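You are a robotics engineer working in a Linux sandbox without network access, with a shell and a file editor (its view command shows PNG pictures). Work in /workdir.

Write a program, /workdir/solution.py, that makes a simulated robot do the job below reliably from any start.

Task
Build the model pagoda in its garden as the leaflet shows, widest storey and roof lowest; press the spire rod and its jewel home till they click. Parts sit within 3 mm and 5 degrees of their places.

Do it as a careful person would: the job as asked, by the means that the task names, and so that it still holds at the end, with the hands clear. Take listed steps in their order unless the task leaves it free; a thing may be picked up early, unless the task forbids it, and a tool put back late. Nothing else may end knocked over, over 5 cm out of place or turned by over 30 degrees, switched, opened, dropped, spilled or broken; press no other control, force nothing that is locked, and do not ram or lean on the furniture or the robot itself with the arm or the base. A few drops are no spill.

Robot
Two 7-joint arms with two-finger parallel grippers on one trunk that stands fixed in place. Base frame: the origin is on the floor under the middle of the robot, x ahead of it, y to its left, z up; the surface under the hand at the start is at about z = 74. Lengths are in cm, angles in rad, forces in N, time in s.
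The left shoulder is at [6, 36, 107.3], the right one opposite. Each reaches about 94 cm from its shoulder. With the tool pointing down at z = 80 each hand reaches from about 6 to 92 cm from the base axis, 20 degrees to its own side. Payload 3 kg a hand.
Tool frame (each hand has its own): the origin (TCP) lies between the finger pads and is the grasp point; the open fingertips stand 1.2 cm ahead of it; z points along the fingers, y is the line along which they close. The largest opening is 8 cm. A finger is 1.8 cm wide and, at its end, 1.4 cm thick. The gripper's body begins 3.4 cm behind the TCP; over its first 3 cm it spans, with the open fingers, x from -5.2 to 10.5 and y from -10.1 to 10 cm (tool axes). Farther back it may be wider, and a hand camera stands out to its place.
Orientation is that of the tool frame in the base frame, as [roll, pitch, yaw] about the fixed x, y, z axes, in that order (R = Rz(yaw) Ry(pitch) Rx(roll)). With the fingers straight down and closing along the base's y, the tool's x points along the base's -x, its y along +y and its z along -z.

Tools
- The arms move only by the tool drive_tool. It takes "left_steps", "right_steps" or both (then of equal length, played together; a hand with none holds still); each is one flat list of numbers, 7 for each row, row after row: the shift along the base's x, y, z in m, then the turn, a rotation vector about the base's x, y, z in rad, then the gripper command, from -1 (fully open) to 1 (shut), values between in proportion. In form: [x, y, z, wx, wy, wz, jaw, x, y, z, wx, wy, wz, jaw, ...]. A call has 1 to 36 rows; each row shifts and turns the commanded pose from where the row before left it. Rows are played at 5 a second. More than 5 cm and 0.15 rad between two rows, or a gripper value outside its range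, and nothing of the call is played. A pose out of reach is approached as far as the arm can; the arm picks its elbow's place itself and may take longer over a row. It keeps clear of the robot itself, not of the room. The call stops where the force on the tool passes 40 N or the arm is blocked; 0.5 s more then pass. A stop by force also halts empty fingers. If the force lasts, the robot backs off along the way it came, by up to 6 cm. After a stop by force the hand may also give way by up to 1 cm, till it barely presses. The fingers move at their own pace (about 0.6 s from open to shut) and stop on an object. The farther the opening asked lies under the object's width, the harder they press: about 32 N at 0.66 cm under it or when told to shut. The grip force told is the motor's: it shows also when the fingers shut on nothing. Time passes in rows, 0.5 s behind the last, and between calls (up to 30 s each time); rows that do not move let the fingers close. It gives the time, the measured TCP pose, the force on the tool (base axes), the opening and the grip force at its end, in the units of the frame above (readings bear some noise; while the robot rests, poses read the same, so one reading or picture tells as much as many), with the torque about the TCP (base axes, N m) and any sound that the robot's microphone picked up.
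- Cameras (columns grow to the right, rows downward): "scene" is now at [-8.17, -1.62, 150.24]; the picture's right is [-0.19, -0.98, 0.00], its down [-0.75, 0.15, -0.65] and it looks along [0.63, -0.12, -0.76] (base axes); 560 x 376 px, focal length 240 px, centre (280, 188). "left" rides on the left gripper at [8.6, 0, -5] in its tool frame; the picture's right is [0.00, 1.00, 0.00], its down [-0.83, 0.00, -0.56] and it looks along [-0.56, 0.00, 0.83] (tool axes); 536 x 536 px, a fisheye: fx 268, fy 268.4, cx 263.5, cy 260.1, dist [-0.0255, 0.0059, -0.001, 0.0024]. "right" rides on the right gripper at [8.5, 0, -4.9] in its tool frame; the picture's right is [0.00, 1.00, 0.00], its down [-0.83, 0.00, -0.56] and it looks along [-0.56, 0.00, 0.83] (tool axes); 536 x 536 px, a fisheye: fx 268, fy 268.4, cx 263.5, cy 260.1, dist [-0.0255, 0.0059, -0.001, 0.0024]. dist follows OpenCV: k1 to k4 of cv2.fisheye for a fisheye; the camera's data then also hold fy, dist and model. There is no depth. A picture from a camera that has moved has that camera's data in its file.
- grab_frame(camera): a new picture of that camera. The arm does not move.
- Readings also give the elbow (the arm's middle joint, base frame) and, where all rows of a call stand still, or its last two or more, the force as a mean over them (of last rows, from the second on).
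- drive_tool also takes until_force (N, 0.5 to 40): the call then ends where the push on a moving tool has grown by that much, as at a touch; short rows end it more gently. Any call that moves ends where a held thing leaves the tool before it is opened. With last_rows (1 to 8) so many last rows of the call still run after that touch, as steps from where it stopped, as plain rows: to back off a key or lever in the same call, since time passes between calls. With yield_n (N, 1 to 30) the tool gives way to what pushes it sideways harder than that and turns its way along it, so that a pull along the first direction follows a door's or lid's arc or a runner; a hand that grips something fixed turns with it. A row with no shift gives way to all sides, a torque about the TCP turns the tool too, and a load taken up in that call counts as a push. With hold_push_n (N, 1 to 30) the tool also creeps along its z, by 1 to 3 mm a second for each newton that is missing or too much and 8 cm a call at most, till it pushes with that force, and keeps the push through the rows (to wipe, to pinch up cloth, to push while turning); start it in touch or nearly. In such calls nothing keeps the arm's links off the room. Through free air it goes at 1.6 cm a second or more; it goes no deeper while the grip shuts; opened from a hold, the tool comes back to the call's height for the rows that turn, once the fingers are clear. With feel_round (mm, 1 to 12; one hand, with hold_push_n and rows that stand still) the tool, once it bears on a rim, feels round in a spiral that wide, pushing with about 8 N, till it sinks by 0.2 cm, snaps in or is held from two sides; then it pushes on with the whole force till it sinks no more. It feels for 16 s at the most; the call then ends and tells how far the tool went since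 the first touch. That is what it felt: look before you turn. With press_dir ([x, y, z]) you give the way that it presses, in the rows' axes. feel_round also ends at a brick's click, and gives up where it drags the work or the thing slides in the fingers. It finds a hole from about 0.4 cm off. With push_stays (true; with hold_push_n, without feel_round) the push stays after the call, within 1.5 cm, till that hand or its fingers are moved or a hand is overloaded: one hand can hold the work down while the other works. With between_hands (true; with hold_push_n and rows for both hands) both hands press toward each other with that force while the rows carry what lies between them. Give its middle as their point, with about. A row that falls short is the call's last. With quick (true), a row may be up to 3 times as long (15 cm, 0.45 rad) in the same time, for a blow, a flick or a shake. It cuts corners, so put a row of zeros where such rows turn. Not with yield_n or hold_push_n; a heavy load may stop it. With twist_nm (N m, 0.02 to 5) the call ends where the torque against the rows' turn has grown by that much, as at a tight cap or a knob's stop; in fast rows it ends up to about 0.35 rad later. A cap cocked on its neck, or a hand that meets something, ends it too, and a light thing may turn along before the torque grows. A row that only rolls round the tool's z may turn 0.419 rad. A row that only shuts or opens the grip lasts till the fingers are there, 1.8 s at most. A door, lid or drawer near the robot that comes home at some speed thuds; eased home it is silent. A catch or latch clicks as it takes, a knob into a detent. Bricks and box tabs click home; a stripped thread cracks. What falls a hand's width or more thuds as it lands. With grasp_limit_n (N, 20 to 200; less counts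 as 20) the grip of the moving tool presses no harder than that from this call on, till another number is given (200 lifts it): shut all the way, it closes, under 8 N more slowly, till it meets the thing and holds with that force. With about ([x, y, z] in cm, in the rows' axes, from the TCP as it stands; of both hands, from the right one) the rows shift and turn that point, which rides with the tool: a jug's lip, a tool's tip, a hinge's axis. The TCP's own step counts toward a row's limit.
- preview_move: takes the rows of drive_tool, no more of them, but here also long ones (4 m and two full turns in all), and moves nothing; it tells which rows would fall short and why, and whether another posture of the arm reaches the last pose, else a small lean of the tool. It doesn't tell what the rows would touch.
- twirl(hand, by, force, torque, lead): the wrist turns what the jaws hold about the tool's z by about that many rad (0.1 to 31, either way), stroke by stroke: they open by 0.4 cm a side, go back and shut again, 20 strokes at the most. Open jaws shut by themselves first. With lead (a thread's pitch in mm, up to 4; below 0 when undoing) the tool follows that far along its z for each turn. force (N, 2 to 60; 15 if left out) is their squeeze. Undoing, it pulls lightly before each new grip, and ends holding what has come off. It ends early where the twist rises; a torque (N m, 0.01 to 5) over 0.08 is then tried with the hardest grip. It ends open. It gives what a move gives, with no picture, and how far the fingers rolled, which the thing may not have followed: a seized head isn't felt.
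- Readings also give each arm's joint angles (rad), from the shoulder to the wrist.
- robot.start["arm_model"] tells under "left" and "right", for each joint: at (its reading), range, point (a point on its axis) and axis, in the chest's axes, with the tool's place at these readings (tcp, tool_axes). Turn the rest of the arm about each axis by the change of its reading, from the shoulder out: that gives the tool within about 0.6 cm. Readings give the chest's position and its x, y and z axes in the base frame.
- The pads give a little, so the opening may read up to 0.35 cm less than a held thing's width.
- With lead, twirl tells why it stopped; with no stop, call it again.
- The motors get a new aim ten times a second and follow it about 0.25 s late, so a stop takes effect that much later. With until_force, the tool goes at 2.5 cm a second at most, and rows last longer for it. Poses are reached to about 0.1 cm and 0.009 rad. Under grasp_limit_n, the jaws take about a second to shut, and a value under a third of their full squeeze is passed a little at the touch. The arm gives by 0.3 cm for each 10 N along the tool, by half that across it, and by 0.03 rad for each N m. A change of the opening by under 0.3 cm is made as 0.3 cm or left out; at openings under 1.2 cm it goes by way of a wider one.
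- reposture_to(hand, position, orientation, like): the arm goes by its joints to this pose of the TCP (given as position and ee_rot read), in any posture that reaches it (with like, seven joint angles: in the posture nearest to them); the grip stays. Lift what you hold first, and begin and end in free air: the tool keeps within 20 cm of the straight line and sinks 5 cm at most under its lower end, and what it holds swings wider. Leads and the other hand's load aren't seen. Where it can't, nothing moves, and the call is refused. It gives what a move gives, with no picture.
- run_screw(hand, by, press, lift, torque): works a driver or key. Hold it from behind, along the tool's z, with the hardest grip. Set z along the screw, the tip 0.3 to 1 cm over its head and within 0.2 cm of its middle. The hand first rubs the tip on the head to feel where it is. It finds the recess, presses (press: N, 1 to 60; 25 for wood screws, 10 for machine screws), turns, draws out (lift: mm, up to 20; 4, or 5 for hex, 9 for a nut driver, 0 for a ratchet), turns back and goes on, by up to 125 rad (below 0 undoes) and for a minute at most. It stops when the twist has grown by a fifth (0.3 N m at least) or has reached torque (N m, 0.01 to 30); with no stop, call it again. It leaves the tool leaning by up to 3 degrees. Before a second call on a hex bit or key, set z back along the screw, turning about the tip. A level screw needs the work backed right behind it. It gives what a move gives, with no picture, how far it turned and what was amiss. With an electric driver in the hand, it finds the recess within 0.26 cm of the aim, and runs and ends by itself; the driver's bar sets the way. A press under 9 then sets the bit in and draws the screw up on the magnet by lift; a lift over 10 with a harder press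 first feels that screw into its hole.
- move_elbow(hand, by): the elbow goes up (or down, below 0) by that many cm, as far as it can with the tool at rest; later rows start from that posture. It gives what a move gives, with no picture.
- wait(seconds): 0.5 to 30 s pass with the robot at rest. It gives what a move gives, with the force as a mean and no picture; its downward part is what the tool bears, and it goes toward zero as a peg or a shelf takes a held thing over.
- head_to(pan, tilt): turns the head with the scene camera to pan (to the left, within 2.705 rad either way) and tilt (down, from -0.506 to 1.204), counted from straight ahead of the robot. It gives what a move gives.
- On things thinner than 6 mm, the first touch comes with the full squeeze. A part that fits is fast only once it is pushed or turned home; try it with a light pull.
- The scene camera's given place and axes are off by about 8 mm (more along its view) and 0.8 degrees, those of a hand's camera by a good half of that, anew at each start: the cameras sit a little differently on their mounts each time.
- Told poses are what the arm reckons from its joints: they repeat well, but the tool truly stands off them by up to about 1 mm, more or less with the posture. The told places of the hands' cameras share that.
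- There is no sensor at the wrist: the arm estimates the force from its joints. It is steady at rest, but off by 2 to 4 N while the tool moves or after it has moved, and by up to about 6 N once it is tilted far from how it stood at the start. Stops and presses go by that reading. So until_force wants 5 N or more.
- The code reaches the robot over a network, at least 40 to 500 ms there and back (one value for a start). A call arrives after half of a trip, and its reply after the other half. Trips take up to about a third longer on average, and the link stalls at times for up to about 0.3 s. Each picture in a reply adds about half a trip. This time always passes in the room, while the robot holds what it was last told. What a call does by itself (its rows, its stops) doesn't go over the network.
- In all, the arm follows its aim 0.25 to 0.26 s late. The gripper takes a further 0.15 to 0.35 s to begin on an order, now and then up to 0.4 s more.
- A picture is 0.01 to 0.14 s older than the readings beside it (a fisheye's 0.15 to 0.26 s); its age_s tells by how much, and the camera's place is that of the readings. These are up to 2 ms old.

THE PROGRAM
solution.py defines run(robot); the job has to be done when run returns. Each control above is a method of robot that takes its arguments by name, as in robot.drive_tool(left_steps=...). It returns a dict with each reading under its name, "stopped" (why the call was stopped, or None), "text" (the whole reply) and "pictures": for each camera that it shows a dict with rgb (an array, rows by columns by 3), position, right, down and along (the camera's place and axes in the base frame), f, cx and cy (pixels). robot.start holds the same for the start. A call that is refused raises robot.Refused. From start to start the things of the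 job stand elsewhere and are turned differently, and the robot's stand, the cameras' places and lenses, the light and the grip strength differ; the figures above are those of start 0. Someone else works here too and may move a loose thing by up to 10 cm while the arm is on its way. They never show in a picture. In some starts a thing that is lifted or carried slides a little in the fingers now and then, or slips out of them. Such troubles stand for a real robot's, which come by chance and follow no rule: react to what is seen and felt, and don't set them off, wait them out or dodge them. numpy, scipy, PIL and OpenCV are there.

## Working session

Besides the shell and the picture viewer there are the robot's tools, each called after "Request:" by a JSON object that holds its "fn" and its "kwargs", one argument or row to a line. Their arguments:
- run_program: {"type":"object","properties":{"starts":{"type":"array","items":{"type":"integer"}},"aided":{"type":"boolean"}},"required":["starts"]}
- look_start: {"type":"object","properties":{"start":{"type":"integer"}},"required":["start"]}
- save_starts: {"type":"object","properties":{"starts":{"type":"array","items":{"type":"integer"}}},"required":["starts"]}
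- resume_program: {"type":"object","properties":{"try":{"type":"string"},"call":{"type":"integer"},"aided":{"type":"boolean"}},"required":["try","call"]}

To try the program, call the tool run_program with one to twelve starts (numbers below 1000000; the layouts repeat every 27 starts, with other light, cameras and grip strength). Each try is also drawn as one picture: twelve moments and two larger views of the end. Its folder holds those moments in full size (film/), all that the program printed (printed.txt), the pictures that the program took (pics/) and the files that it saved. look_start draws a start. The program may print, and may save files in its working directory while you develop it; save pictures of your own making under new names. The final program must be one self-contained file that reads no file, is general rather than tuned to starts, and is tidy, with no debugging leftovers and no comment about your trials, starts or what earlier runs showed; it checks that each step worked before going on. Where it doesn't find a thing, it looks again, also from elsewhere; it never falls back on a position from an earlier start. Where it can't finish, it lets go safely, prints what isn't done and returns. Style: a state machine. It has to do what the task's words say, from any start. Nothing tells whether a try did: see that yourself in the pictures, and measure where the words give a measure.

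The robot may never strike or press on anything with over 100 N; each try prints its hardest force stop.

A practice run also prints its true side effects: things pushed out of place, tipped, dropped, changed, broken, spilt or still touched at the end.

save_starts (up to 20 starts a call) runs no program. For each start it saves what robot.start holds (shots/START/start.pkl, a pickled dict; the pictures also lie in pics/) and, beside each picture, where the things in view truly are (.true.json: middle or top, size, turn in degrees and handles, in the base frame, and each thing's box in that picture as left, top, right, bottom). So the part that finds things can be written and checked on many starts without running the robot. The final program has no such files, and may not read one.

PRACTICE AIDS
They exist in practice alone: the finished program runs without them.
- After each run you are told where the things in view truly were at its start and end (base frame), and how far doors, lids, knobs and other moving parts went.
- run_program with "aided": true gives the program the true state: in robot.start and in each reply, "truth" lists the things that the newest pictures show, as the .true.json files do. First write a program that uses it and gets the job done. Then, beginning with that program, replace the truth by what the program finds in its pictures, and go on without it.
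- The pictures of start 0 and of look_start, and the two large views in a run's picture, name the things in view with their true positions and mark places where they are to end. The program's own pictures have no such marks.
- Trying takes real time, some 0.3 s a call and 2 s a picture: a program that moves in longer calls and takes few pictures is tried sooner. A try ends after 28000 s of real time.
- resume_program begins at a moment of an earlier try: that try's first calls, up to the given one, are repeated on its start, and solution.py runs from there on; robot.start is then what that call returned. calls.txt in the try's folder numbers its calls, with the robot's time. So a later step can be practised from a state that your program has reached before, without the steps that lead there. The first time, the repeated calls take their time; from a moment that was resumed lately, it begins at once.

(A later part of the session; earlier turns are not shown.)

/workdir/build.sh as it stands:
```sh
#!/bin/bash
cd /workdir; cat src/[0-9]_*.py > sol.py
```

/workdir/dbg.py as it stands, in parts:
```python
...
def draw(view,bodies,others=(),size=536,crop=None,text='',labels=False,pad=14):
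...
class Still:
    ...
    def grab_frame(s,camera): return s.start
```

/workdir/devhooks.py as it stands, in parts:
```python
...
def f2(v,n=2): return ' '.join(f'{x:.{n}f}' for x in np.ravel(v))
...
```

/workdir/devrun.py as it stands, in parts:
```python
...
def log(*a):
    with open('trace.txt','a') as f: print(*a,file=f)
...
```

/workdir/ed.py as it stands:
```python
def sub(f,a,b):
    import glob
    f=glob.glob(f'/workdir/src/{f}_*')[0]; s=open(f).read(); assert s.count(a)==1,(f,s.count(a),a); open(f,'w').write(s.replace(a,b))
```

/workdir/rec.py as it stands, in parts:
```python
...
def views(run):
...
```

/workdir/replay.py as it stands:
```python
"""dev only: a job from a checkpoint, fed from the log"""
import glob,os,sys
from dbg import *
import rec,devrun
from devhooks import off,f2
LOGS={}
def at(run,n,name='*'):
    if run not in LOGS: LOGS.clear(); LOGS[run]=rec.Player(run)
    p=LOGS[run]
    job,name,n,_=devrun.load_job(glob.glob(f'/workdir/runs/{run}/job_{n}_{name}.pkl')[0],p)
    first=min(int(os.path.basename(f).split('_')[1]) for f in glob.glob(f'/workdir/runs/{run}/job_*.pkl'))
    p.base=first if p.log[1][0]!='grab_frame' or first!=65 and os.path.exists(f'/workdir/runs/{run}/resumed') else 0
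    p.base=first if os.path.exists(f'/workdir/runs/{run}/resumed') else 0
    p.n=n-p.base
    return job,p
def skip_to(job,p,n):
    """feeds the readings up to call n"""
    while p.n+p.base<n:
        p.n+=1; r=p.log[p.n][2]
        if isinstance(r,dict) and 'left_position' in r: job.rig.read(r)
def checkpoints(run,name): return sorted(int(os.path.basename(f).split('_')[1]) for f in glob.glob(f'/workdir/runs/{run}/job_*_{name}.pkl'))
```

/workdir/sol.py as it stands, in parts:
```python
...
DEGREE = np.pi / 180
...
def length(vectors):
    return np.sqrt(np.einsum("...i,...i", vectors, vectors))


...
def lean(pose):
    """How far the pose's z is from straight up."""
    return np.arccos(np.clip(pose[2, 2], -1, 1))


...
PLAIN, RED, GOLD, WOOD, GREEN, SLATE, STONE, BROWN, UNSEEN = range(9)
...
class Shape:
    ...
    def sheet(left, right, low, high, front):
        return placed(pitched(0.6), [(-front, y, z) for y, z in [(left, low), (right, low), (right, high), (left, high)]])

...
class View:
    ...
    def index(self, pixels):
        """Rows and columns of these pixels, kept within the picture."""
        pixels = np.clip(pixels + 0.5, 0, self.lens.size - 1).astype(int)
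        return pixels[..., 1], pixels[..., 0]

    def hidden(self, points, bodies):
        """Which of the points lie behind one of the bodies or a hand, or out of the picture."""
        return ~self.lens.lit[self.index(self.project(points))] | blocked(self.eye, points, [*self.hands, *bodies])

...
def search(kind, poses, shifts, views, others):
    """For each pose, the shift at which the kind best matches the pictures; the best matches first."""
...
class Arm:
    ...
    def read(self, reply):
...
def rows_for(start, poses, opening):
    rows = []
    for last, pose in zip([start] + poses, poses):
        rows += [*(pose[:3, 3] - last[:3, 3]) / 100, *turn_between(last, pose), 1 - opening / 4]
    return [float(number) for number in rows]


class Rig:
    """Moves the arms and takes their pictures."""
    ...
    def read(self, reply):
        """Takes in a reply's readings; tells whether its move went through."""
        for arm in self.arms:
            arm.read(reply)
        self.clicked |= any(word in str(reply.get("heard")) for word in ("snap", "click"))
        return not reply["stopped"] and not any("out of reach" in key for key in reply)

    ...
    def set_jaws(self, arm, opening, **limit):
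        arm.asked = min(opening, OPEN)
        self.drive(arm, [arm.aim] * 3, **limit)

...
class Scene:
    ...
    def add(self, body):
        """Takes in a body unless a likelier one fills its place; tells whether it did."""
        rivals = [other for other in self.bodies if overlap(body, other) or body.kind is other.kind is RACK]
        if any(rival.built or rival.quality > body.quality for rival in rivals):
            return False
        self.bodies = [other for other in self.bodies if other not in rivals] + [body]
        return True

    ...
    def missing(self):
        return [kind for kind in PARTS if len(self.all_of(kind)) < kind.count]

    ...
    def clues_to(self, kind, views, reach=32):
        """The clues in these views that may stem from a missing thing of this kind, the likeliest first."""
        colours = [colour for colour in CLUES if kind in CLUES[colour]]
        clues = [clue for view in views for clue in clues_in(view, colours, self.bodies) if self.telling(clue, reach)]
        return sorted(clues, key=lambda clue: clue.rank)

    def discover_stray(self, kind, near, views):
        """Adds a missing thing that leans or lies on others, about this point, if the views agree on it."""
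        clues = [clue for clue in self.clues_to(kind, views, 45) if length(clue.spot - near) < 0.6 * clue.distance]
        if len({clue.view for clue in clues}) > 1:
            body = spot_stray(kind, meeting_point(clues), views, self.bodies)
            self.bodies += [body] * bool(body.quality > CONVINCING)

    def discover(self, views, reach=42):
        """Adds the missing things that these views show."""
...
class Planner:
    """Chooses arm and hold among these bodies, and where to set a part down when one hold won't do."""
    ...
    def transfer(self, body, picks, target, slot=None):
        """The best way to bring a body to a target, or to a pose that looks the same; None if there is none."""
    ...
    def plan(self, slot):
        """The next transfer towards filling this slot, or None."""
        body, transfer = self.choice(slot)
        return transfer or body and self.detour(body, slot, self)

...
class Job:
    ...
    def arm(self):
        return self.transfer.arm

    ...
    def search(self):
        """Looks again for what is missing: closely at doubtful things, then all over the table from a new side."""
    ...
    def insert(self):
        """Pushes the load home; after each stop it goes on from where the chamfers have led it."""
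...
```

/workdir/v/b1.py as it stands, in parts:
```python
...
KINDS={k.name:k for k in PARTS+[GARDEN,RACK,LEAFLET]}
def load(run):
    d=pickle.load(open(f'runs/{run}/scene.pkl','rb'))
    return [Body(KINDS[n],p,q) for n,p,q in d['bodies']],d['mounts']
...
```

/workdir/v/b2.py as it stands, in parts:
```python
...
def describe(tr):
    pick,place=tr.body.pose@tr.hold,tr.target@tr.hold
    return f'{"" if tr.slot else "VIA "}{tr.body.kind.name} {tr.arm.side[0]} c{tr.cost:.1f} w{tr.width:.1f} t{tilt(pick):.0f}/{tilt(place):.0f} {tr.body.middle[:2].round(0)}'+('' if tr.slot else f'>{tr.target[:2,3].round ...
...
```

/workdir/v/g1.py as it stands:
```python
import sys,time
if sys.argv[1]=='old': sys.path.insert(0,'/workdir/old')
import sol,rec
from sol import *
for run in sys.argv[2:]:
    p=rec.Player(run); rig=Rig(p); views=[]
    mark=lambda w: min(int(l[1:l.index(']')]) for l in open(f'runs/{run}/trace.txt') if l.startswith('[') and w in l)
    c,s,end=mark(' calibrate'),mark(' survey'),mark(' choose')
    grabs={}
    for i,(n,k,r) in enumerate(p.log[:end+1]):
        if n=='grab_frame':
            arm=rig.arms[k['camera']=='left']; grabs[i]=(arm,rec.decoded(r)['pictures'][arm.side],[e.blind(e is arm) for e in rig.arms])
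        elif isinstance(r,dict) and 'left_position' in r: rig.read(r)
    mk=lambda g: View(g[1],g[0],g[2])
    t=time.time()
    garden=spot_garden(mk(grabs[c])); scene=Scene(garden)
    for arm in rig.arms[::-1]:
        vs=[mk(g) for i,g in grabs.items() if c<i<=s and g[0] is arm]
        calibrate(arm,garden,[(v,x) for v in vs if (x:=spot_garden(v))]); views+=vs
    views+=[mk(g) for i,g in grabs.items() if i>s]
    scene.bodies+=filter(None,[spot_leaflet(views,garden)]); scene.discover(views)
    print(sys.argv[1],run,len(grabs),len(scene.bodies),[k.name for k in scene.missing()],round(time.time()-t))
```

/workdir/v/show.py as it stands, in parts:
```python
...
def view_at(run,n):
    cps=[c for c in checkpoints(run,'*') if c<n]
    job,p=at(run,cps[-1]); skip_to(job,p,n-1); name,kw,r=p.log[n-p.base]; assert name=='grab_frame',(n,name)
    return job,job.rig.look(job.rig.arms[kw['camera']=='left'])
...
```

```bash
cd /workdir && export PYTHONPATH=$PYTHONPATH:. && python3 - <<'E'
from ed import sub
sub(5,'np.mean(contrasts) > 0.2','np.mean(contrasts) > 0.1')
E
./build.sh; cat src_032/[0-9]_*.py > old/sol.py; python3 v/g1.py old 023_start38; head -5 runs/023_start38/trace.txt | cut -c1-150
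cat > v/h5.py <<'E'
"""run first last x,y,z kindname: clues and identification on recorded search views"""
from replay import *
sys.path.insert(0,'v'); from show import view_at
from b2 import describe
run,a,b=sys.argv[1],int(sys.argv[2]),int(sys.argv[3]); T=np.array(sys.argv[4].split(','),float); kind=devrun.KINDS[sys.argv[5]]
p=at(run,checkpoints(run,'*')[0])[1]; views=[]
for n in range(a,b):
    if p.log[n][0]=='grab_frame':
        job,v=view_at(run,n)
        if length(v.eye-T)<30 and not v.hidden(T[None],[])[0]: views.append(v); v.n=n
job,_=view_at(run,views[0].n); sc=job.scene; ims=[]
print([v.n for v in views],[k.name for k in sc.missing()])
for v in views[:4]:
    print(v.n,[(f2(c.spot[:2],0),round(c.area,1)) for c in sc.clues_to(kind,[v])])
base=list(sc.bodies)
for k in range(0,min(len(views)-2,4),3):
    vs=views[k:k+3]; t=time.time(); sc.bodies=list(base); sc.discover(vs,35); how='rest'
    if kind in sc.missing(): sc.discover_stray(kind,T,vs); how='stray'
    new=[x for x in sc.bodies if x not in base]
    for b in new:
        print(how,b.kind.name,f2(b.middle,1),round(lean(b.pose)/DEGREE),round(b.quality,2),f'{time.time()-t:.0f}s')
        ims+=[draw(v,[b],sc.bodies,380,[b],pad=22) for v in vs[:2]]
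        tr=Planner(job.rig.arms,sc.bodies).plan(job.slot); print('  ',tr and describe(tr))
    if not new: print('none',f'{time.time()-t:.0f}s')
if ims: sheet(ims[:4],'v/a.png',4)
E
grep -n "DROP" -A4 runs/032_start{0,1,2}/trace.txt | grep -v "travel failed" | cut -c1-150 | head -40
```

```text
old 023_start38 16 20 ['lantern'] 23
[0] t0 cpu1 find_garden 
[5] t5 cpu1 calibrate 
   [16] travel failed left calls 0 63 -23 88 
   [16] travel failed left calls 0 59 -22 88 
[33] t52 cpu5 survey 
runs/032_start0/trace.txt:128:   DROP 11/19 from 61 -20 81 truth [([61.0 -22.7 77.8] 21)]
runs/032_start0/trace.txt-130-[279] t653 cpu85 recover 
runs/032_start0/trace.txt-131-[282] t658 cpu85 choose 
runs/032_start0/trace.txt-132-[282] t658 cpu85 search missing ['widest roof']
--
runs/032_start1/trace.txt:24:   DROP 6/21 from 52 14 79 truth [([51.0 15.0 75.0] 0)]
runs/032_start1/trace.txt-26-[122] t217 cpu47 recover 
runs/032_start1/trace.txt-27-[125] t221 cpu48 choose 
runs/032_start1/trace.txt-28-[125] t221 cpu57 approach === VIA stair l c1.6 w2.2 t0/0 y-24/-90 at 51.2 15.0 75.0
--
runs/032_start1/trace.txt:56:   DROP 11/37 from 72 6 83 truth [([58.5 25.7 76.3] 0) ([73.6 6.9 77.8] 0)]
runs/032_start1/trace.txt-58-[191] t355 cpu63 recover 
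runs/032_start1/trace.txt-59-[194] t359 cpu64 choose 
runs/032_start1/trace.txt-60-[194] t359 cpu64 search missing ['lantern']
--
runs/032_start1/trace.txt:679:   DROP 20/32 from 58 -15 85 truth [([54.6 -10.5 77.1] 0) ([43.0 -17.7 75.1] 87)]
runs/032_start1/trace.txt-681-[643] t1521 cpu550 recover 
runs/032_start1/trace.txt-682-[646] t1525 cpu551 choose 
runs/032_start1/trace.txt-683-[646] t1525 cpu552 approach === lantern r c3.8 w2.3 t20/68 y118/-90 at 43.1 -17.6 75.1
--
runs/032_start1/trace.txt:772:   DROP 6/18 from 59 -32 87 truth [([58.5 -34.6 75.4] 0)]
runs/032_start1/trace.txt-774-[869] t1929 cpu597 recover 
runs/032_start1/trace.txt-775-[872] t1933 cpu598 choose 
runs/032_start1/trace.txt-776-[872] t1933 cpu598 approach === middling roof r c0.0 w3.4 t0/0 y141/179 at 58.5 -34.5 75.4
--
runs/032_start1/trace.txt:808:   DROP 14/26 from 68 -33 91 truth [([69.1 -34.4 75.4] 0)]
runs/032_start1/trace.txt-810-[953] t2076 cpu618 recover 
runs/032_start1/trace.txt-811-[956] t2080 cpu619 choose 
runs/032_start1/trace.txt-812-[956] t2080 cpu619 approach === narrow roof r c0.0 w2.9 t0/0 y170/179 at 69.2 -34.3 75.4
--
runs/032_start1/trace.txt:873:   DROP 13/22 from 60 -8 103 truth [([60.4 17.8 74.6] 180)]
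runs/032_start1/trace.txt-875-[1099] t2355 cpu667 recover 
runs/032_start1/trace.txt-876-[1102] t2359 cpu667 choose 
runs/032_start1/trace.txt-877-[1102] t2359 cpu667 search missing ['dome']
--
runs/032_start1/trace.txt:1502:   DROP 43/54 from 63 -11 103 truth [([62.2 8.7 74.8] 90)]
runs/032_start1/trace.txt-1504-[2353] t4816 cpu1136 recover 
runs/032_start1/trace.txt-1505-[2356] t4820 cpu1136 choose 
runs/032_start1/trace.txt-1506-[2356] t4820 cpu1136 search missing ['ring stack']
--
```

```bash
cd /workdir && export PYTHONPATH=$PYTHONPATH:. && (python3 v/h5.py 032_start0 283 340 61,-22.7,77.8 "widest roof"; python3 v/h5.py 032_start4 238 300 54.7,-13.2,76.7 lantern ) > v/o1.txt 2>&1 & (cd /workdir; export PYTHONPATH=$PYTHONPATH:.; python3 v/h5.py 032_start1 195 260 73.6,6.9,77.8 lantern; python3 v/h5.py 032_start2 354 420 62.4,-17.4,82.1 "wide storey"; python3 v/h5.py 032_start1 1103 1220 60.4,17.8,74.6 dome ) > /workdir/v/o2.txt 2>&1; wait; cat /workdir/v/o1.txt /workdir/v/o2.txt
```

```text
[289, 295, 308] ['widest roof']
289 [('60 -22', np.float64(29.2))]
295 [('60 -22', np.float64(28.7))]
308 [('63 -22', np.float64(27.0))]
stray widest roof 61.0 -22.6 77.8 20 0.8 17s
   widest roof r c0.5 w4.4 t3/22 [ 61. -23.]
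[243, 248, 256, 269, 272, 275] ['lantern']
243 [('56 -12', np.float64(3.8))]
248 [('55 -12', np.float64(3.9))]
256 [('42 -9', np.float64(3.6))]
269 [('54 -12', np.float64(3.7))]
rest lantern 54.7 -13.1 76.7 87 0.67 4s
   lantern r c0.7 w2.3 t15/15 [67. 18.]
rest lantern 54.6 -13.1 76.7 87 0.74 4s
   lantern r c0.7 w2.3 t15/15 [67. 18.]
[197, 200, 208, 225] ['lantern']
197 [('75 7', np.float64(4.3))]
200 [('75 7', np.float64(8.5))]
208 [('69 -15', np.float64(12.9))]
225 [('74 5', np.float64(4.7))]
rest lantern 73.7 6.9 77.9 0 0.63 9s
   lantern l c0.0 w2.3 t0/0 [74.  7.]
[356, 359, 362, 365, 368, 371, 377, 382] ['wide storey']
356 [('62 -14', np.float64(41.3))]
359 [('59 -18', np.float64(44.3))]
362 [('61 -14', np.float64(34.5))]
365 [('62 -15', np.float64(40.8))]
stray wide storey 62.4 -17.4 81.3 19 0.74 28s
   wide storey l c1.1 w5.3 t4/15 [ 62. -17.]
stray wide storey 62.4 -17.4 81.3 19 0.81 28s
   wide storey l c1.0 w5.3 t4/15 [ 62. -17.]
[1122, 1138, 1141, 1144, 1147, 1150, 1153, 1156, 1178, 1191, 1205, 1208, 1211, 1214, 1217] ['dome']
1122 [('61 18', np.float64(2.9))]
1138 [('74 20', np.float64(1.2)), ('74 15', np.float64(0.9)), ('61 17', np.float64(0.8))]
1141 [('74 20', np.float64(1.1))]
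1144 [('61 18', np.float64(1.8))]
rest dome 60.5 17.8 74.6 180 0.77 1s
   VIA dome l c5.5 w2.1 t22/50 [60. 18.]>[51. 25.]
rest dome 60.5 18.0 74.6 180 0.77 10s
   VIA dome r c2.8 w2.1 t22/50 [60. 18.]>[60. 18.]
```

```bash
cd /workdir && export PYTHONPATH=$PYTHONPATH:. && python3 - <<'E'
from ed import sub
sub(5,'GOLD: 0.7, STONE: 3}','GOLD: 0.7, STONE: 2.5}')
E
./build.sh; cat > stress.py <<'E'
"""dev only: lets go of parts at random places, to test the recovery"""
import devrun,sol,os,re
from sol import *
from devhooks import f2
from devrun import log
def main(robot,chance,last=17,**kw):
    rng=np.random.default_rng(int(abs(robot.start['left_position'][0])*1000)+kw.pop('seed',0)); seen=set(); flag=[]; since=[None,0]
    orig=Rig.drive
    def drive(rig,arm,poses,**guard):
        if not(flag and arm.load and len(poses)>8): return orig(rig,arm,poses,**guard)
        flag.clear(); k=int(rng.uniform(0.1,0.75)*len(poses))+1; asked=arm.asked
        head=poses[:max(k-24,0)]
        if head: orig(rig,arm,head)
        a,b=poses[len(head):k],poses[k:k+4]
        rows=rows_for(arm.aim,a,asked)+rows_for(a[-1],b,min(arm.width+2,8))
        r=rig.robot.drive_tool(**{arm.side+'_steps':rows}); rig.read(r); arm.aim=arm.pose
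        rig.set_jaws(arm,asked); rig.robot.wait(seconds=1)
        t=(rig.robot.grab_frame(camera='scene').get('truth') or [])+(rig.robot.grab_frame(camera=arm.side).get('truth') or [])
        word=arm.load.kind.name.split(); near={(*x['centre'],x['tilt']) for x in t if all(w in x['name'].split() for w in word)}
        log(f'   DROP {arm.load.kind.name} {k}/{len(poses)} from {f2((b[1]@arm.grip)[:3,3],0)} truth {near}'.replace(', ',' '))
        since[1]=rig.robot.n
        return False
    Rig.drive=drive
    def hook(job,name):
        if name=='carry' and job.transfer.slot and (i:=job.slots.index(job.slot)) not in seen:
            seen.add(i)
            if rng.random()<chance(i): flag.append(1); since[0]=job.slot
        elif name!='carry': flag.clear()
    def stop(job,name):
        if name!='choose': return False
        if job.slots[last].body: return True
        if since[0] and not since[0].body and job.rig.robot.n-since[1]>260 or job.slot and job.slot.tries>=6: log('GAVE UP'); return True
    devrun.main(robot,hook=hook,stop=stop,**kw)
def number(): return int(re.search(r'start(\d+)',os.getcwd()).group(1))
E
cat > solution.py <<'E'
import sys; sys.path.insert(0,'/workdir')
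import stress
def run(robot):
    g=int(abs(robot.start['left_position'][0])*100)%3
    print('group',g)
    stress.main(robot,lambda i: 1 if i>13 else [1.0*(i<4),0.5*(i>=4),0][g])
E
cat brief2.py
```

```text
import sys,re,subprocess
t=subprocess.run(['python3','brief.py']+sys.argv[1:],capture_output=True,text=True).stdout
t=re.sub(r'( TF)+',' TF',t); t=re.sub(r' az\S+ r\S+ d\S+ t\S+','',t); t=re.sub(r" missing \[(.*?)\]",lambda m:'('+m.group(1).replace("'",'')+')',t)
t=re.sub(r'( TF)? !stopped in row \d+ \(\w+ hand\): the held thing left the tool.{0,32}?(?= [A-Z]{3}|\n)',' LOST',t)
t=re.sub(r'(( S-?[\d.]+)+ BACK_OFF@\d+ ){3,}',lambda m:f' BACK_OFFx{m.group(0).count("BACK")}',t)
t=re.sub(r'( TF)(?= STRAY| SEARCH)','',t)
print('\n'.join(l[:520] for l in t.split('\n')))
```

Request:
{"fn": "run_program", "kwargs": {
  "starts": [8,9,10,11,12,13,14,15],
  "aided": true
}}

```text
start 8: the program ran to its end; ended at 2407 s after 1060 calls; force stops 0; side effects: none; picture: runs/033_start8/film.png
truly, at the start (base frame, cm): widest pagoda storey middle [82.2, 2.5, 75.1], turned -57.0 degrees; widest pagoda roof middle [61.6, -43.6, 75.4], turned -41.0 degrees; wide pagoda storey middle [41.9, 3.4, 75.1], turned -177.0 degrees; wide pagoda roof middle [77.7, -24.7, 75.4], turned -144.0 degrees; middling pagoda storey middle [40.5, 31.5, 75.1], turned 161.0 degrees; middling pagoda roof middle [44.2, -23.5, 75.4], turned -99.0 degrees; narrow pagoda storey middle [57.1, 15.2, 75.1], turned -113.0 degrees; narrow pagoda roof middle [79.4, -43.3, 75.4], turned 177.0 degrees; narrowest pagoda storey middle [73.3, 1.2, 75.1], turned -65.0 degrees; narrowest pagoda roof middle [75.7, -9.3, 76.0], turned 14.0 degrees; model lantern middle [58.7, 26.1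, 76.3], turned 6.0 degrees; model lantern middle [78.8, 38.4, 76.3], turned 132.0 degrees; model tree middle [93.2, 18.2, 78.1], turned 132.0 degrees; model stair middle [56.5, 31.6, 75.0], turned 42.0 degrees; spire dome middle [85.1, 16.6, 74.6], turned -121.0 degrees; ring stack middle [72.8, 29.8, 77.2], turned -153.0 degrees
truly, at the end (base frame, cm): widest pagoda storey middle [62.5, -5.0, 77.7], turned 0.0 degrees; widest pagoda roof middle [62.5, -5.0, 79.5], turned 90.0 degrees; wide pagoda storey middle [62.5, -5.0, 81.0], turned 90.0 degrees; wide pagoda roof middle [62.6, -5.0, 82.8], turned 180.0 degrees; middling pagoda roof middle [62.6, -5.0, 86.1], turned 89.0 degrees; narrow pagoda roof middle [62.5, -5.0, 89.4], turned -91.0 degrees; narrowest pagoda storey middle [62.5, -5.0, 90.9], turned -1.0 degrees; narrowest pagoda roof middle [80.1, 7.9, 76.3], turned 24.0 degrees; model lantern middle [54.7, -9.5, 77.1], turned 89.0 degrees; model lantern middle [54.7, -0.5, 77.1], turned 180.0 degrees; model tree middle [64.4, 3.4, 78.8], turned 0.0 degrees; model stair middle [57.1, -5.0, 75.6], turned -90.0 degrees; spire dome middle [85.1, 16.6, 74.6], turned -121.0 degrees; ring stack middle [72.8, 29.8, 77.2], turned -153.0 degrees; spire jewel middle [45.4, 17.8, 74.8], turned 89.0 degrees; notebook middle [98.9, 50.0, 74.6], turned -84.0 degrees
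group 1
built 13 tries 100000010100070000 cpu 333 real 2912

start 9: the program ran to its end; ended at 2283 s after 956 calls; force stops 0; side effects: none; picture: runs/033_start9/film.png
truly, at the start (base frame, cm): widest pagoda storey middle [64.7, 21.4, 75.1], turned 162.0 degrees; widest pagoda roof middle [59.7, -62.1, 75.4], turned 76.0 degrees; wide pagoda storey middle [62.2, -8.1, 75.1], turned 161.0 degrees; wide pagoda roof middle [68.1, -44.4, 75.4], turned 103.0 degrees; middling pagoda storey middle [40.1, 4.4, 75.1], turned 108.0 degrees; middling pagoda roof middle [42.7, -37.2, 75.4], turned 162.0 degrees; narrow pagoda storey middle [54.2, 20.1, 75.1], turned 3.0 degrees; narrow pagoda roof middle [78.5, -60.8, 75.4], turned 151.0 degrees; narrowest pagoda storey middle [54.0, -7.8, 75.1], turned 90.0 degrees; narrowest pagoda roof middle [77.1, -26.4, 76.0], turned -78.0 degrees; model lantern middle [58.0, 2.4, 76.3], turned 85.0 degrees; model lantern middle [66.6, -0.6, 76.3], turned 149.0 degrees; model tree middle [86.2, -0.7, 78.1], turned -138.0 degrees; model stair middle [86.8, 12.6, 75.0], turned 96.0 degrees; spire dome middle [83.2, -13.9, 74.6], turned 162.0 degrees; ring stack middle [63.0, 10.9, 75.7], turned -22.0 degrees
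truly, at the end (base frame, cm): 
group 2
built 15 tries 000000000000001500 cpu 452 real 2965

start 10: the program ran to its end; ended at 896 s after 381 calls; force stops 0; side effects: none; picture: runs/033_start10/film.png
truly, at the start (base frame, cm): widest pagoda storey middle [43.6, -4.9, 75.1], turned -42.0 degrees; widest pagoda roof middle [56.8, -52.2, 75.4], turned 101.0 degrees; wide pagoda storey middle [37.8, 20.3, 75.1], turned 48.0 degrees; wide pagoda roof middle [65.0, -35.3, 75.4], turned 106.0 degrees; middling pagoda storey middle [84.0, 21.1, 75.1], turned -32.0 degrees; middling pagoda roof middle [38.9, -20.3, 75.4], turned 121.0 degrees; narrow pagoda storey middle [73.8, -8.8, 75.1], turned 10.0 degrees; narrow pagoda roof middle [76.1, -59.3, 75.4], turned -4.0 degrees; narrowest pagoda storey middle [41.6, 5.1, 75.1], turned -75.0 degrees; narrowest pagoda roof middle [75.5, -20.7, 76.0], turned -80.0 degrees; model lantern middle [82.4, 5.0, 76.3], turned -106.0 degrees; model lantern middle [66.6, 7.2, 76.3], turned 98.0 degrees; model tree middle [49.2, 14.8, 78.1], turned 54.0 degrees; model stair middle [54.9, 1.9, 75.0], turned -119.0 degrees; spire dome middle [81.3, -3.8, 74.6], turned -100.0 degrees; ring stack middle [79.3, -10.7, 75.7], turned -110.0 degrees
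truly, at the end (base frame, cm): widest pagoda storey middle [43.6, -4.9, 75.1], turned -42.0 degrees; widest pagoda roof middle [56.8, -52.2, 75.4], turned 101.0 degrees; wide pagoda storey middle [37.8, 20.3, 75.1], turned 48.0 degrees; wide pagoda roof middle [65.0, -35.3, 75.4], turned 106.0 degrees; middling pagoda storey middle [84.0, 21.1, 75.1], turned -32.0 degrees; middling pagoda roof middle [38.9, -20.3, 75.4], turned 121.0 degrees; narrow pagoda storey middle [57.9, 25.3, 75.1], turned 135.0 degrees; narrow pagoda roof middle [76.1, -59.3, 75.4], turned -4.0 degrees; narrowest pagoda storey middle [41.6, 5.1, 75.1], turned -75.0 degrees; narrowest pagoda roof middle [75.5, -20.7, 76.0], turned -80.0 degrees; model lantern middle [82.4, 5.0, 76.3], turned -106.0 degrees; model lantern middle [66.6, 7.2, 76.3], turned 98.0 degrees; model tree middle [45.4, -37.4, 75.5], turned -46.0 degrees; model stair middle [54.9, 1.9, 75.0], turned -119.0 degrees; spire dome middle [81.3, -3.8, 74.6], turned -100.0 degrees; ring stack middle [58.2, 12.5, 75.7], turned 58.0 degrees
group 0
built 0 tries 500000000000000000 cpu 141 real 1115

start 11: the program ran to its end; ended at 2089 s after 1066 calls; force stops 0; side effects: pg storey4 on the floor; picture: runs/033_start11/film.png
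truly, at the start (base frame, cm): widest pagoda storey middle [85.1, 3.4, 75.1], turned -127.0 degrees; widest pagoda roof middle [47.1, -63.7, 75.4], turned 10.0 degrees; wide pagoda storey middle [37.8, -10.3, 75.1], turned -110.0 degrees; wide pagoda roof middle [72.0, -48.2, 75.4], turned -75.0 degrees; middling pagoda storey middle [76.8, 20.3, 75.1], turned 106.0 degrees; middling pagoda roof middle [57.9, -49.7, 75.4], turned 97.0 degrees; narrow pagoda storey middle [62.7, 0.7, 75.1], turned -147.0 degrees; narrow pagoda roof middle [69.1, -64.3, 75.4], turned 73.0 degrees; narrowest pagoda storey middle [42.3, -30.2, 75.1], turned -17.0 degrees; narrowest pagoda roof middle [79.1, -24.1, 76.0], turned -13.0 degrees; model lantern middle [68.0, 7.7, 76.3], turned -6.0 degrees; model lantern middle [66.0, 3.9, 75.1], turned -76.0 degrees; model tree middle [45.9, 11.8, 78.1], turned -80.0 degrees; model stair middle [63.8, 12.4, 75.0], turned 167.0 degrees; spire dome middle [72.9, -36.5, 74.6], turned -20.0 degrees; ring stack middle [73.6, 6.7, 77.2], turned -129.0 degrees
truly, at the end (base frame, cm): widest pagoda roof middle [62.4, -25.0, 79.5], turned -89.0 degrees; wide pagoda roof middle [62.4, -25.0, 82.8], turned 90.0 degrees; middling pagoda storey middle [62.4, -25.0, 84.3], turned 90.0 degrees; middling pagoda roof middle [62.4, -25.0, 86.1], turned -180.0 degrees; narrow pagoda storey middle [62.4, -25.0, 87.6], turned 0.0 degrees; narrow pagoda roof middle [62.4, -25.0, 89.4], turned -179.0 degrees; narrowest pagoda roof middle [79.1, -24.1, 76.0], turned -13.0 degrees; model lantern middle [54.6, -20.5, 77.1], turned 0.0 degrees; model lantern middle [54.6, -29.5, 77.1], turned 0.0 degrees; model tree middle [64.3, -16.6, 78.8], turned -88.0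 degrees; model stair middle [56.9, -25.0, 75.6], turned -90.0 degrees; spire dome middle [72.9, -36.5, 74.6], turned -20.0 degrees; ring stack middle [73.6, 6.7, 77.2], turned -129.0 degrees; spire rod middle [73.9, -6.0, 77.8], turned -90.0 degrees; spire jewel middle [67.2, -5.7, 74.8], turned -78.0 degrees; ornament holder middle [73.9, -0.8, 75.5], turned -90.0 degrees
group 1
built 12 tries 100011412010700000 cpu 281 real 2496

start 12: the program ran to its end; ended at 2464 s after 1030 calls; force stops 0; side effects: none; picture: runs/033_start12/film.png
truly, at the start (base frame, cm): widest pagoda storey middle [41.3, 0.8, 75.1], turned 57.0 degrees; widest pagoda roof middle [47.5, -60.8, 75.4], turned 26.0 degrees; wide pagoda storey middle [54.0, 24.8, 75.1], turned 68.0 degrees; wide pagoda roof middle [72.3, -41.3, 75.4], turned -98.0 degrees; middling pagoda storey middle [41.8, -21.9, 75.1], turned -119.0 degrees; middling pagoda roof middle [47.6, -43.9, 75.4], turned -120.0 degrees; narrow pagoda storey middle [83.3, 23.1, 75.1], turned -84.0 degrees; narrow pagoda roof middle [72.4, -58.4, 75.4], turned 115.0 degrees; narrowest pagoda storey middle [82.8, 12.2, 75.1], turned 51.0 degrees; narrowest pagoda roof middle [77.1, -28.3, 76.0], turned 172.0 degrees; model lantern middle [82.4, -5.9, 76.3], turned -124.0 degrees; model lantern middle [81.9, 0.9, 76.3], turned 84.0 degrees; model tree middle [43.2, 20.8, 78.1], turned -131.0 degrees; model stair middle [75.8, -13.5, 75.0], turned -12.0 degrees; spire dome middle [83.3, -12.0, 74.6], turned -126.0 degrees; ring stack middle [59.7, 2.6, 75.7], turned 23.0 degrees
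truly, at the end (base frame, cm): widest pagoda roof middle [62.1, -19.9, 79.5], turned 180.0 degrees; wide pagoda roof middle [62.1, -19.9, 82.8], turned -1.0 degrees; middling pagoda roof middle [62.0, -19.9, 86.1], turned -91.0 degrees; narrow pagoda roof middle [62.0, -19.9, 89.4], turned 89.0 degrees; narrowest pagoda roof middle [62.0, -19.9, 93.3], turned 89.0 degrees; model lantern middle [54.3, -15.4, 77.1], turned -90.0 degrees; model lantern middle [54.3, -24.4, 77.1], turned 90.0 degrees; model tree middle [64.0, -11.5, 78.8], turned -180.0 degrees; model stair middle [56.7, -19.8, 75.6], turned -90.0 degrees; spire dome middle [62.0, -19.9, 95.9], turned 87.0 degrees; ring stack middle [62.0, -19.9, 98.2], turned 35.0 degrees; spire jewel middle [62.0, -19.9, 101.3], turned 127.0 degrees; model garden middle [59.5, -19.9, 75.8], turned -90.0 degrees; ornament holder middle [73.3, 3.2, 75.5], turned -88.0 degrees; pagoda leaflet middle [99.6, -12.0, 87.3], turned -94.0 degrees
group 2
built 18 tries 300000100000001121 cpu 354 real 3230

start 13: the program ran to its end; ended at 1828 s after 904 calls; force stops 0; side effects: none; picture: runs/033_start13/film.png
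truly, at the start (base frame, cm): widest pagoda storey middle [34.1, 8.0, 75.1], turned 56.0 degrees; widest pagoda roof middle [44.1, -55.1, 75.4], turned -125.0 degrees; wide pagoda storey middle [50.1, 6.3, 75.1], turned 131.0 degrees; wide pagoda roof middle [66.1, -36.5, 75.4], turned -52.0 degrees; middling pagoda storey middle [88.2, 7.2, 75.1], turned 146.0 degrees; middling pagoda roof middle [40.3, -29.2, 75.4], turned 52.0 degrees; narrow pagoda storey middle [80.3, -12.9, 75.1], turned 6.0 degrees; narrow pagoda roof middle [65.3, -58.1, 75.4], turned -28.0 degrees; narrowest pagoda storey middle [69.0, 29.8, 75.1], turned -133.0 degrees; narrowest pagoda roof middle [75.6, -22.5, 76.0], turned -91.0 degrees; model lantern middle [62.4, 3.5, 76.3], turned -86.0 degrees; model lantern middle [71.8, -5.3, 76.3], turned -156.0 degrees; model tree middle [61.1, 19.7, 78.1], turned -177.0 degrees; model stair middle [62.4, 9.0, 75.0], turned 128.0 degrees; spire dome middle [47.0, -10.6, 74.6], turned -36.0 degrees; ring stack middle [66.9, 10.0, 75.7], turned -155.0 degrees
truly, at the end (base frame, cm): widest pagoda roof middle [62.4, -15.0, 79.5], turned -90.0 degrees; wide pagoda roof middle [62.4, -14.9, 82.8], turned -1.0 degrees; middling pagoda roof middle [62.4, -14.9, 86.1], turned 179.0 degrees; narrow pagoda roof middle [62.4, -15.0, 89.4], turned -1.0 degrees; narrowest pagoda roof middle [62.4, -15.0, 93.3], turned 89.0 degrees; model lantern middle [54.6, -10.5, 77.1], turned -180.0 degrees; model lantern middle [54.6, -19.5, 77.1], turned -180.0 degrees; model tree middle [64.3, -6.6, 78.8], turned 90.0 degrees; model stair middle [57.0, -15.0, 75.6], turned -90.0 degrees; spire dome middle [62.3, -15.0, 95.9], turned -33.0 degrees; ring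 stack middle [62.4, -15.0, 98.2], turned -44.0 degrees; spire jewel middle [62.4, -15.0, 101.3], turned 34.0 degrees; model garden middle [59.8, -15.0, 75.8], turned -90.0 degrees; pagoda leaflet middle [97.9, -20.6, 87.3], turned -96.0 degrees; ornament holder middle [74.7, 11.9, 75.5], turned -97.0 degrees
group 2
/workdir/devhooks.py:6: RuntimeWarning: invalid value encountered in arccos
  def tilt(t): return np.arccos(-t[2,2])/DEGREE
built 18 tries 100000000000004132 cpu 358 real 2574

start 14: the program ran to its end; ended at 1397 s after 634 calls; force stops 0; side effects: none; picture: runs/033_start14/film.png
truly, at the start (base frame, cm): widest pagoda storey middle [90.8, 15.4, 75.1], turned -172.0 degrees; widest pagoda roof middle [45.8, -43.4, 75.4], turned 52.0 degrees; wide pagoda storey middle [61.1, 34.9, 75.1], turned -85.0 degrees; wide pagoda roof middle [79.1, -16.8, 75.4], turned 11.0 degrees; middling pagoda storey middle [42.2, 5.3, 75.1], turned 34.0 degrees; middling pagoda roof middle [42.9, -18.8, 75.4], turned -120.0 degrees; narrow pagoda storey middle [59.8, 15.5, 75.1], turned -20.0 degrees; narrow pagoda roof middle [67.4, -30.3, 75.4], turned 1.0 degrees; narrowest pagoda storey middle [48.0, 37.0, 75.1], turned 121.0 degrees; narrowest pagoda roof middle [77.8, -2.5, 76.0], turned -87.0 degrees; model lantern middle [47.6, 26.4, 76.3], turned 143.0 degrees; model lantern middle [42.7, 16.2, 76.3], turned -137.0 degrees; model tree middle [66.0, 26.2, 78.1], turned 132.0 degrees; model stair middle [87.9, 28.5, 75.0], turned -168.0 degrees; spire dome middle [57.3, 22.2, 74.6], turned 80.0 degrees; ring stack middle [57.8, 9.2, 75.7], turned 171.0 degrees
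truly, at the end (base frame, cm): widest pagoda storey middle [62.5, -5.0, 77.7], turned -180.0 degrees; widest pagoda roof middle [62.4, -5.0, 79.5], turned 90.0 degrees; wide pagoda storey middle [62.5, -5.0, 81.0], turned 0.0 degrees; wide pagoda roof middle [62.5, -5.0, 82.8], turned 90.0 degrees; middling pagoda storey middle [62.5, -5.0, 84.3], turned 90.0 degrees; middling pagoda roof middle [62.4, -5.0, 86.1], turned -90.0 degrees; narrow pagoda storey middle [62.5, -5.0, 87.6], turned 0.0 degrees; narrow pagoda roof middle [62.5, -5.0, 89.4], turned -90.0 degrees; narrowest pagoda roof middle [62.5, -5.0, 93.3], turned 180.0 degrees; model lantern middle [54.7, -9.5, 77.1], turned -180.0 degrees; model lantern middle [54.6, -0.5, 77.1], turned -90.0 degrees; model tree middle [64.1, 3.7, 78.9], turned 90.0 degrees; model stair middle [57.0, -5.0, 75.6], turned -90.0 degrees; spire dome middle [57.3, 22.2, 74.6], turned 80.0 degrees; ring stack middle [57.8, 9.2, 75.7], turned 171.0 degrees; spire rod middle [69.2, 4.6, 74.3], turned 173.0 degrees
group 2
built 14 tries 000000000000107000 cpu 235 real 1894

start 15: the program ran to its end; ended at 1610 s after 813 calls; force stops 0; side effects: pg dome on the floor; picture: runs/033_start15/film.png
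truly, at the start (base frame, cm): widest pagoda storey middle [47.9, 12.6, 75.1], turned 44.0 degrees; widest pagoda roof middle [49.6, -64.6, 75.4], turned -24.0 degrees; wide pagoda storey middle [45.3, -6.5, 75.1], turned -58.0 degrees; wide pagoda roof middle [78.4, -47.5, 75.4], turned 70.0 degrees; middling pagoda storey middle [85.8, 9.1, 75.1], turned 88.0 degrees; middling pagoda roof middle [42.6, -38.6, 75.4], turned -92.0 degrees; narrow pagoda storey middle [83.8, -9.7, 75.1], turned 59.0 degrees; narrow pagoda roof middle [77.4, -65.0, 75.4], turned -89.0 degrees; narrowest pagoda storey middle [60.2, -7.2, 75.1], turned -109.0 degrees; narrowest pagoda roof middle [78.4, -33.4, 76.0], turned -5.0 degrees; model lantern middle [81.6, 2.6, 76.3], turned -9.0 degrees; model lantern middle [56.0, 1.8, 76.3], turned -46.0 degrees; model tree middle [69.2, -0.4, 78.1], turned -58.0 degrees; model stair middle [65.9, 7.6, 75.0], turned -123.0 degrees; spire dome middle [41.4, -27.6, 74.6], turned -164.0 degrees; ring stack middle [83.4, -21.5, 75.7], turned 158.0 degrees
truly, at the end (base frame, cm): widest pagoda storey middle [62.4, -25.0, 77.7], turned 90.0 degrees; widest pagoda roof middle [62.4, -25.0, 79.5], turned 0.0 degrees; wide pagoda storey middle [62.4, -24.9, 81.0], turned 0.0 degrees; wide pagoda roof middle [62.4, -24.9, 82.8], turned 90.0 degrees; middling pagoda storey middle [62.4, -24.9, 84.3], turned 90.0 degrees; middling pagoda roof middle [62.4, -24.9, 86.1], turned -91.0 degrees; narrow pagoda storey middle [62.4, -24.9, 87.6], turned 90.0 degrees; narrow pagoda roof middle [62.3, -24.9, 89.4], turned 0.0 degrees; narrowest pagoda storey middle [62.3, -24.9, 90.9], turned -91.0 degrees; narrowest pagoda roof middle [62.3, -24.9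, 93.3], turned -91.0 degrees; model lantern middle [54.6, -29.5, 77.1], turned -90.0 degrees; model lantern middle [54.6, -20.4, 77.1], turned 0.0 degrees; model tree middle [64.3, -16.6, 78.8], turned -90.0 degrees; model stair middle [57.0, -24.9, 75.6], turned -90.0 degrees; ring stack middle [55.4, -50.1, 75.7], turned 158.0 degrees; spire rod middle [62.3, -24.9, 97.7], turned 117.0 degrees
group 2
built 15 tries 000000000000002700 cpu 305 real 2194
```

```bash
cd /workdir && for s in 8 9 10 11 12 13 14 15; do echo "== $s"; grep -h "DROP\|GAVE\|STRAY\|recover\|VIA\|take_back\|press_top\|search" runs/033_start$s/trace.txt | sed -E 's/ t[0-9]+ cpu[0-9]+//; s/ missing / /; s/approach === //' | cut -c1-110 | tail -14; done
```

```text
== 8
[510] search ['wide roof']
   STRAY@527 wide roof 65 -14 77 -> 66.1 -14.4 78.0 30d q0.72
   DROP middling roof 10/18 from 59 -9 87 truth {(60.7 -14.4 77.8 33)}
[607] recover 
[620] search ['middling roof']
   STRAY@667 middling roof 61 -15 79 -> 60.6 -14.5 77.8 33d q0.78
   DROP narrowest roof 21/29 from 64 -5 95 truth {(80.1 7.9 76.3 140)}
[823] recover 
[833] search ['narrowest roof']
   STRAY@858 narrowest roof 79 7 76 -> 78.7 8.8 74.3 62d q0.17
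[918] search ['narrowest roof']
[993] search ['narrowest roof']
   STRAY@1051 narrowest roof 77 25 80 -> 76.6 26.1 78.9 53d q0.08
GAVE UP
== 9
[758] VIA dome l c5.1 w2.1 t30/51 y-111/24 at 49.5 -6.4 74.6
[774] VIA dome l c5.2 w2.1 t30/51 y-77/13 at 48.0 -7.0 74.6
[787] VIA dome r c5.0 w2.1 t15/58 y78/78 at 46.6 -7.3 74.6
[803] VIA dome r c4.8 w2.1 t15/58 y67/67 at 46.5 -8.4 74.6
[816] VIA dome r c4.9 w2.1 t15/58 y78/78 at 45.7 -9.6 74.6
[829] VIA dome l c6.0 w2.1 t30/51 y-42/48 at 45.4 -10.4 74.6
[845] VIA dome r c6.7 w2.1 t30/51 y102/102 at 44.1 -11.9 74.6
[861] VIA dome l c3.2 w2.1 t22/50 y-8/82 at 44.7 -13.3 74.6
[877] VIA dome l c5.5 w2.1 t30/51 y-163/62 at 44.0 -14.8 74.6
[892] VIA dome r c5.9 w2.1 t15/58 y50/95 at 43.6 -16.3 74.6
[908] VIA dome l c6.6 w2.1 t30/51 y-47/88 at 43.5 -17.7 74.6
[924] VIA dome r c5.9 w2.1 t15/58 y9/99 at 43.5 -19.1 74.6
[940] VIA dome l c5.1 w2.1 t30/51 y-77/13 at 43.6 -20.3 74.6
GAVE UP
== 10
[199] VIA tree r c3.0 w3.4 t15/15 y0/0 at 38.1 -47.4 75.5
[213] VIA tree r c3.4 w3.5 t15/15 y0/0 at 45.5 -37.5 75.5
[227] VIA tree r c3.5 w3.5 t15/15 y-0/-0 at 38.0 -47.5 75.5
[241] VIA tree r c3.6 w3.6 t15/15 y-0/-0 at 45.6 -37.6 75.4
[255] VIA tree r c3.9 w3.6 t15/15 y0/0 at 37.9 -47.5 75.5
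[269] VIA tree r c3.8 w3.6 t15/15 y0/-0 at 45.5 -37.6 75.5
[283] VIA tree r c3.8 w3.6 t15/15 y0/-0 at 38.0 -47.5 75.5
[297] VIA tree r c3.7 w3.6 t8/8 y15/-0 at 45.5 -37.5 75.5
[311] VIA tree r c3.6 w3.5 t7/8 y-0/0 at 37.9 -47.2 75.5
[325] VIA tree r c2.9 w3.5 t15/15 y-15/-0 at 45.3 -37.9 75.5
[339] VIA tree r c3.3 w3.5 t15/15 y0/0 at 38.0 -47.5 75.5
[353] VIA tree r c3.4 w3.5 t15/15 y0/-0 at 45.6 -37.6 75.6
[367] VIA tree r c3.5 w3.5 t7/7 y15/-0 at 37.9 -47.1 75.5
GAVE UP
== 11
   STRAY@564 wide roof 69 -36 78 -> 68.4 -35.9 77.7 26d q0.77
   DROP middling storey 9/26 from 72 6 89 truth {(72.1 15.0 75.1 180)}
[659] recover 
[662] search ['middling storey', 'dome']
   STRAY@680 dome 74 10 76 -> 74.0 10.4 74.9 55d q0.57
[683] VIA middling storey l c6.3 w4.8 t30/60 y-88/-88 at 72.1 15.0 75.1
   DROP narrow storey 5/26 from 51 -0 91 truth {(50.4 -0.3 75.1 0)}
[781] recover 
   DROP narrowest storey 12/23 from 54 -27 93 truth {(19.6 4.7 3.7 90)}
[865] recover 
[880] search ['narrowest storey']
[954] search ['narrowest storey']
[1005] search ['narrowest storey']
GAVE UP
== 12
[704] recover 
[716] search ['rod']
   DROP dome 5/22 from 51 -3 96 truth {(49.1 -4.4 74.6 0)}
[814] recover 
[817] search ['dome']
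   DROP ring stack 15/45 from 60 -2 103 truth {(60.3 -1.6 75.7 0)}
[875] recover 
[878] search ['ring stack']
[897] recover 
[900] search ['ring stack']
[907] VIA ring stack r c1.8 w3.7 t0/0 y-45/-0 at 57.2 -3.3 74.8
   DROP jewel 16/37 from 59 -4 103 truth {(47.4 -2.9 75.1 0)}
[984] recover 
[987] search ['jewel']
== 13
[692] recover 
[695] search ['dome']
   DROP ring stack 15/39 from 66 4 103 truth {(66.0 3.8 75.7 0)}
[748] recover 
[751] search ['ring stack']
   STRAY@769 ring stack 66 4 78 -> 66.1 3.6 76.3 6d q0.48
   STRAY@779 ring stack 75 18 75 -> 75.2 16.7 74.6 73d q0.84
[779] search ['ring stack']
   DROP jewel 11/36 from 52 -38 103 truth {(48.6 -39.4 74.8 90)}
[834] recover 
[837] search ['jewel']
[852] recover 
[855] search ['jewel']
[858] VIA jewel r c1.8 w2.4 tnan/nan y90/-0 at 50.6 -27.8 74.8
== 14
[68] VIA stair l c2.2 w2.2 t15/15 y12/-90 at 87.9 28.5 75.0
   DROP rod 13/21 from 65 -1 97 truth {(69.2 4.6 74.3 90)}
[589] recover 
[599] search ['rod']
[625] search ['rod']
[628] search ['rod']
[631] search ['rod']
GAVE UP
== 15
[59] VIA ring stack r c0.1 w1.7 t0/0 y-0/-0 at 83.5 -21.6 75.7
   DROP rod 20/29 from 64 -22 97 truth {(69.9 -12.1 74.3 90)}
[556] recover 
[566] search ['rod']
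[576] VIA rod l c2.8 w6.8 t8/8 y-135/-150 at 69.2 -11.4 74.3
[582] VIA rod r c3.4 w6.8 t8/8 y-150/30 at 69.8 -12.0 74.3
   DROP dome 21/41 from 51 -26 103 truth {(60.8 -16.8 1.1 90) (62.4 -19.4 1.1 90)}
[648] recover 
[651] search ['dome']
   STRAY@680 dome 75 11 76 -> 74.8 11.1 75.1 55d q0.80
[680] search ['dome']
[738] search ['dome']
   STRAY@813 dome 74 8 79 -> 74.0 8.4 78.4 52d q0.28
GAVE UP
```

```bash
cd /workdir && echo == 9; sed -n '/DROP rod/,$p' runs/033_start9/trace.txt | sed -E 's/ t[0-9]+ cpu[0-9]+//' | grep -v "travel failed" | cut -c1-150 | head -62
```

```text
== 9
   DROP rod 15/23 from 64 -22 97 truth {(64.4 7.5 74.3 90)}
[586] recover 
[588] verify 
[601] choose miss -0.13 0.07 -0.10 1d ax 0.01 0.09 q0.13
[601] search missing ['rod']
[619] choose miss 0.02 -0.05 0.05 0d ax -0.03 -0.09 q0.04
[619] approach === VIA ring stack r c0.0 w1.7 t0/0 y15/180 at 62.8 11.0 75.7
[624] grasp q0.81 at 62.88 11.21 75.68
[627] lift 
[628] carry open 1.56 F31.5 spin0.00 yaw-6
[630] set_down 
   [631] creep ok miss 0.01 -0.03 0.16 F 1.4 0.6 1.8 T -0.29 -0.10 -0.03  
[634] choose 
[634] approach === rod l c4.9 w0.6 t0/90 y-119/90 at 64.4 7.6 74.3
[641] grasp q0.64 at 64.43 7.44 74.29
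[644] lift 
[645] carry open 0.48 F32.0 spin0.00 yaw62
[648] watch 
[650] align observer az-135 rise22 d20 t34
   [652] joint -0.26 0.14 2.47 / -0.5 -1.0 0.0 grip 0.08 -0.09 0.04 / -0.5 -1.0 -0.1 q0.72 base q0.83 drift 0.02 0.00 -0.05 garden 59.59 -25.13 73.97
[656] align 
   [658] joint -0.03 -0.01 1.54 / -0.2 -0.4 0.0 grip 0.11 -0.12 0.04 / -0.9 -1.0 -0.1 q0.73 base q0.81 drift 0.00 -0.01 0.00 garden 59.60 -25.21 73.94
[658] insert 
   [663] creep STOP 0.10 0.04 0.28 / 0.1 -0.2 -0.0 F -0.3 -1.6 5.7 T -0.07 0.15 0.14  
   [664] creep ok 0.15 0.04 0.20 / 0.2 -0.5 -0.0 F -0.4 -1.6 11.6 T -0.15 0.14 0.18  
[664] press 
   [665] creep STOP 0.17 -0.00 0.09 / -0.1 -0.7 0.0 F 1.2 -2.7 5.7 T -0.27 0.24 0.10 snap 
   [666] creep ok 0.19 0.04 0.02 / 0.1 -1.1 0.0 F 1.0 -1.9 16.8 T -0.31 0.30 0.14  
[666] release 
[672] verify 
[676] choose miss -0.00 -0.05 0.07 1d ax 0.06 0.07 q0.78
[676] approach === dome r c2.2 w2.1 t0/0 y-157/-0 at 42.7 -9.8 74.6
[683] grasp q0.86 at 42.64 -9.73 74.61
[686] lift 
[687] carry open 1.96 F31.4 spin0.00 yaw-173
   DROP dome 26/46 from 54 -18 103 truth {(53.1 -20.8 76.4 141)}
[696] recover 
[699] choose 
[699] search missing ['dome']
   STRAY@713 dome 53 -21 77 -> 52.9 -20.9 76.6 141d q0.83
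[713] choose 
[713] approach === VIA dome l c4.2 w2.2 t15/15 y15/180 at 52.9 -20.9 76.6
[716] grasp q0.91 at 52.81 -20.90 76.63
[719] lift 
[720] carry open 1.96 F31.8 spin0.00 yaw31
[723] set_down 
   [724] creep STOP miss 0.03 0.03 0.39 F 0.4 -1.2 2.2 T -0.10 -0.11 0.13  
[727] choose 
[727] approach === VIA dome r c4.5 w2.1 t15/58 y129/129 at 49.7 -5.2 74.6
[734] grasp q0.93 at 49.64 -5.08 74.60
[737] lift 
[738] carry open 1.96 F32.5 spin0.00 yaw-140
[740] set_down 
   [741] creep ok miss -0.06 0.01 0.06 F -1.4 -1.4 1.5 T -0.10 -0.01 0.13  
[744] choose 
[744] approach === VIA dome r c5.0 w2.1 t30/51 y180/-0 at 50.3 -6.5 74.6
[747] grasp q0.87 at 50.33 -6.46 74.62
[750] lift 
[751] carry open 1.92 F31.9 spin0.00 yaw100
[754] set_down 
   [755] creep ok miss 0.00 0.08 0.03 F -3.9 0.2 3.5 T -0.32 -0.59 0.04  
[758] choose 
```

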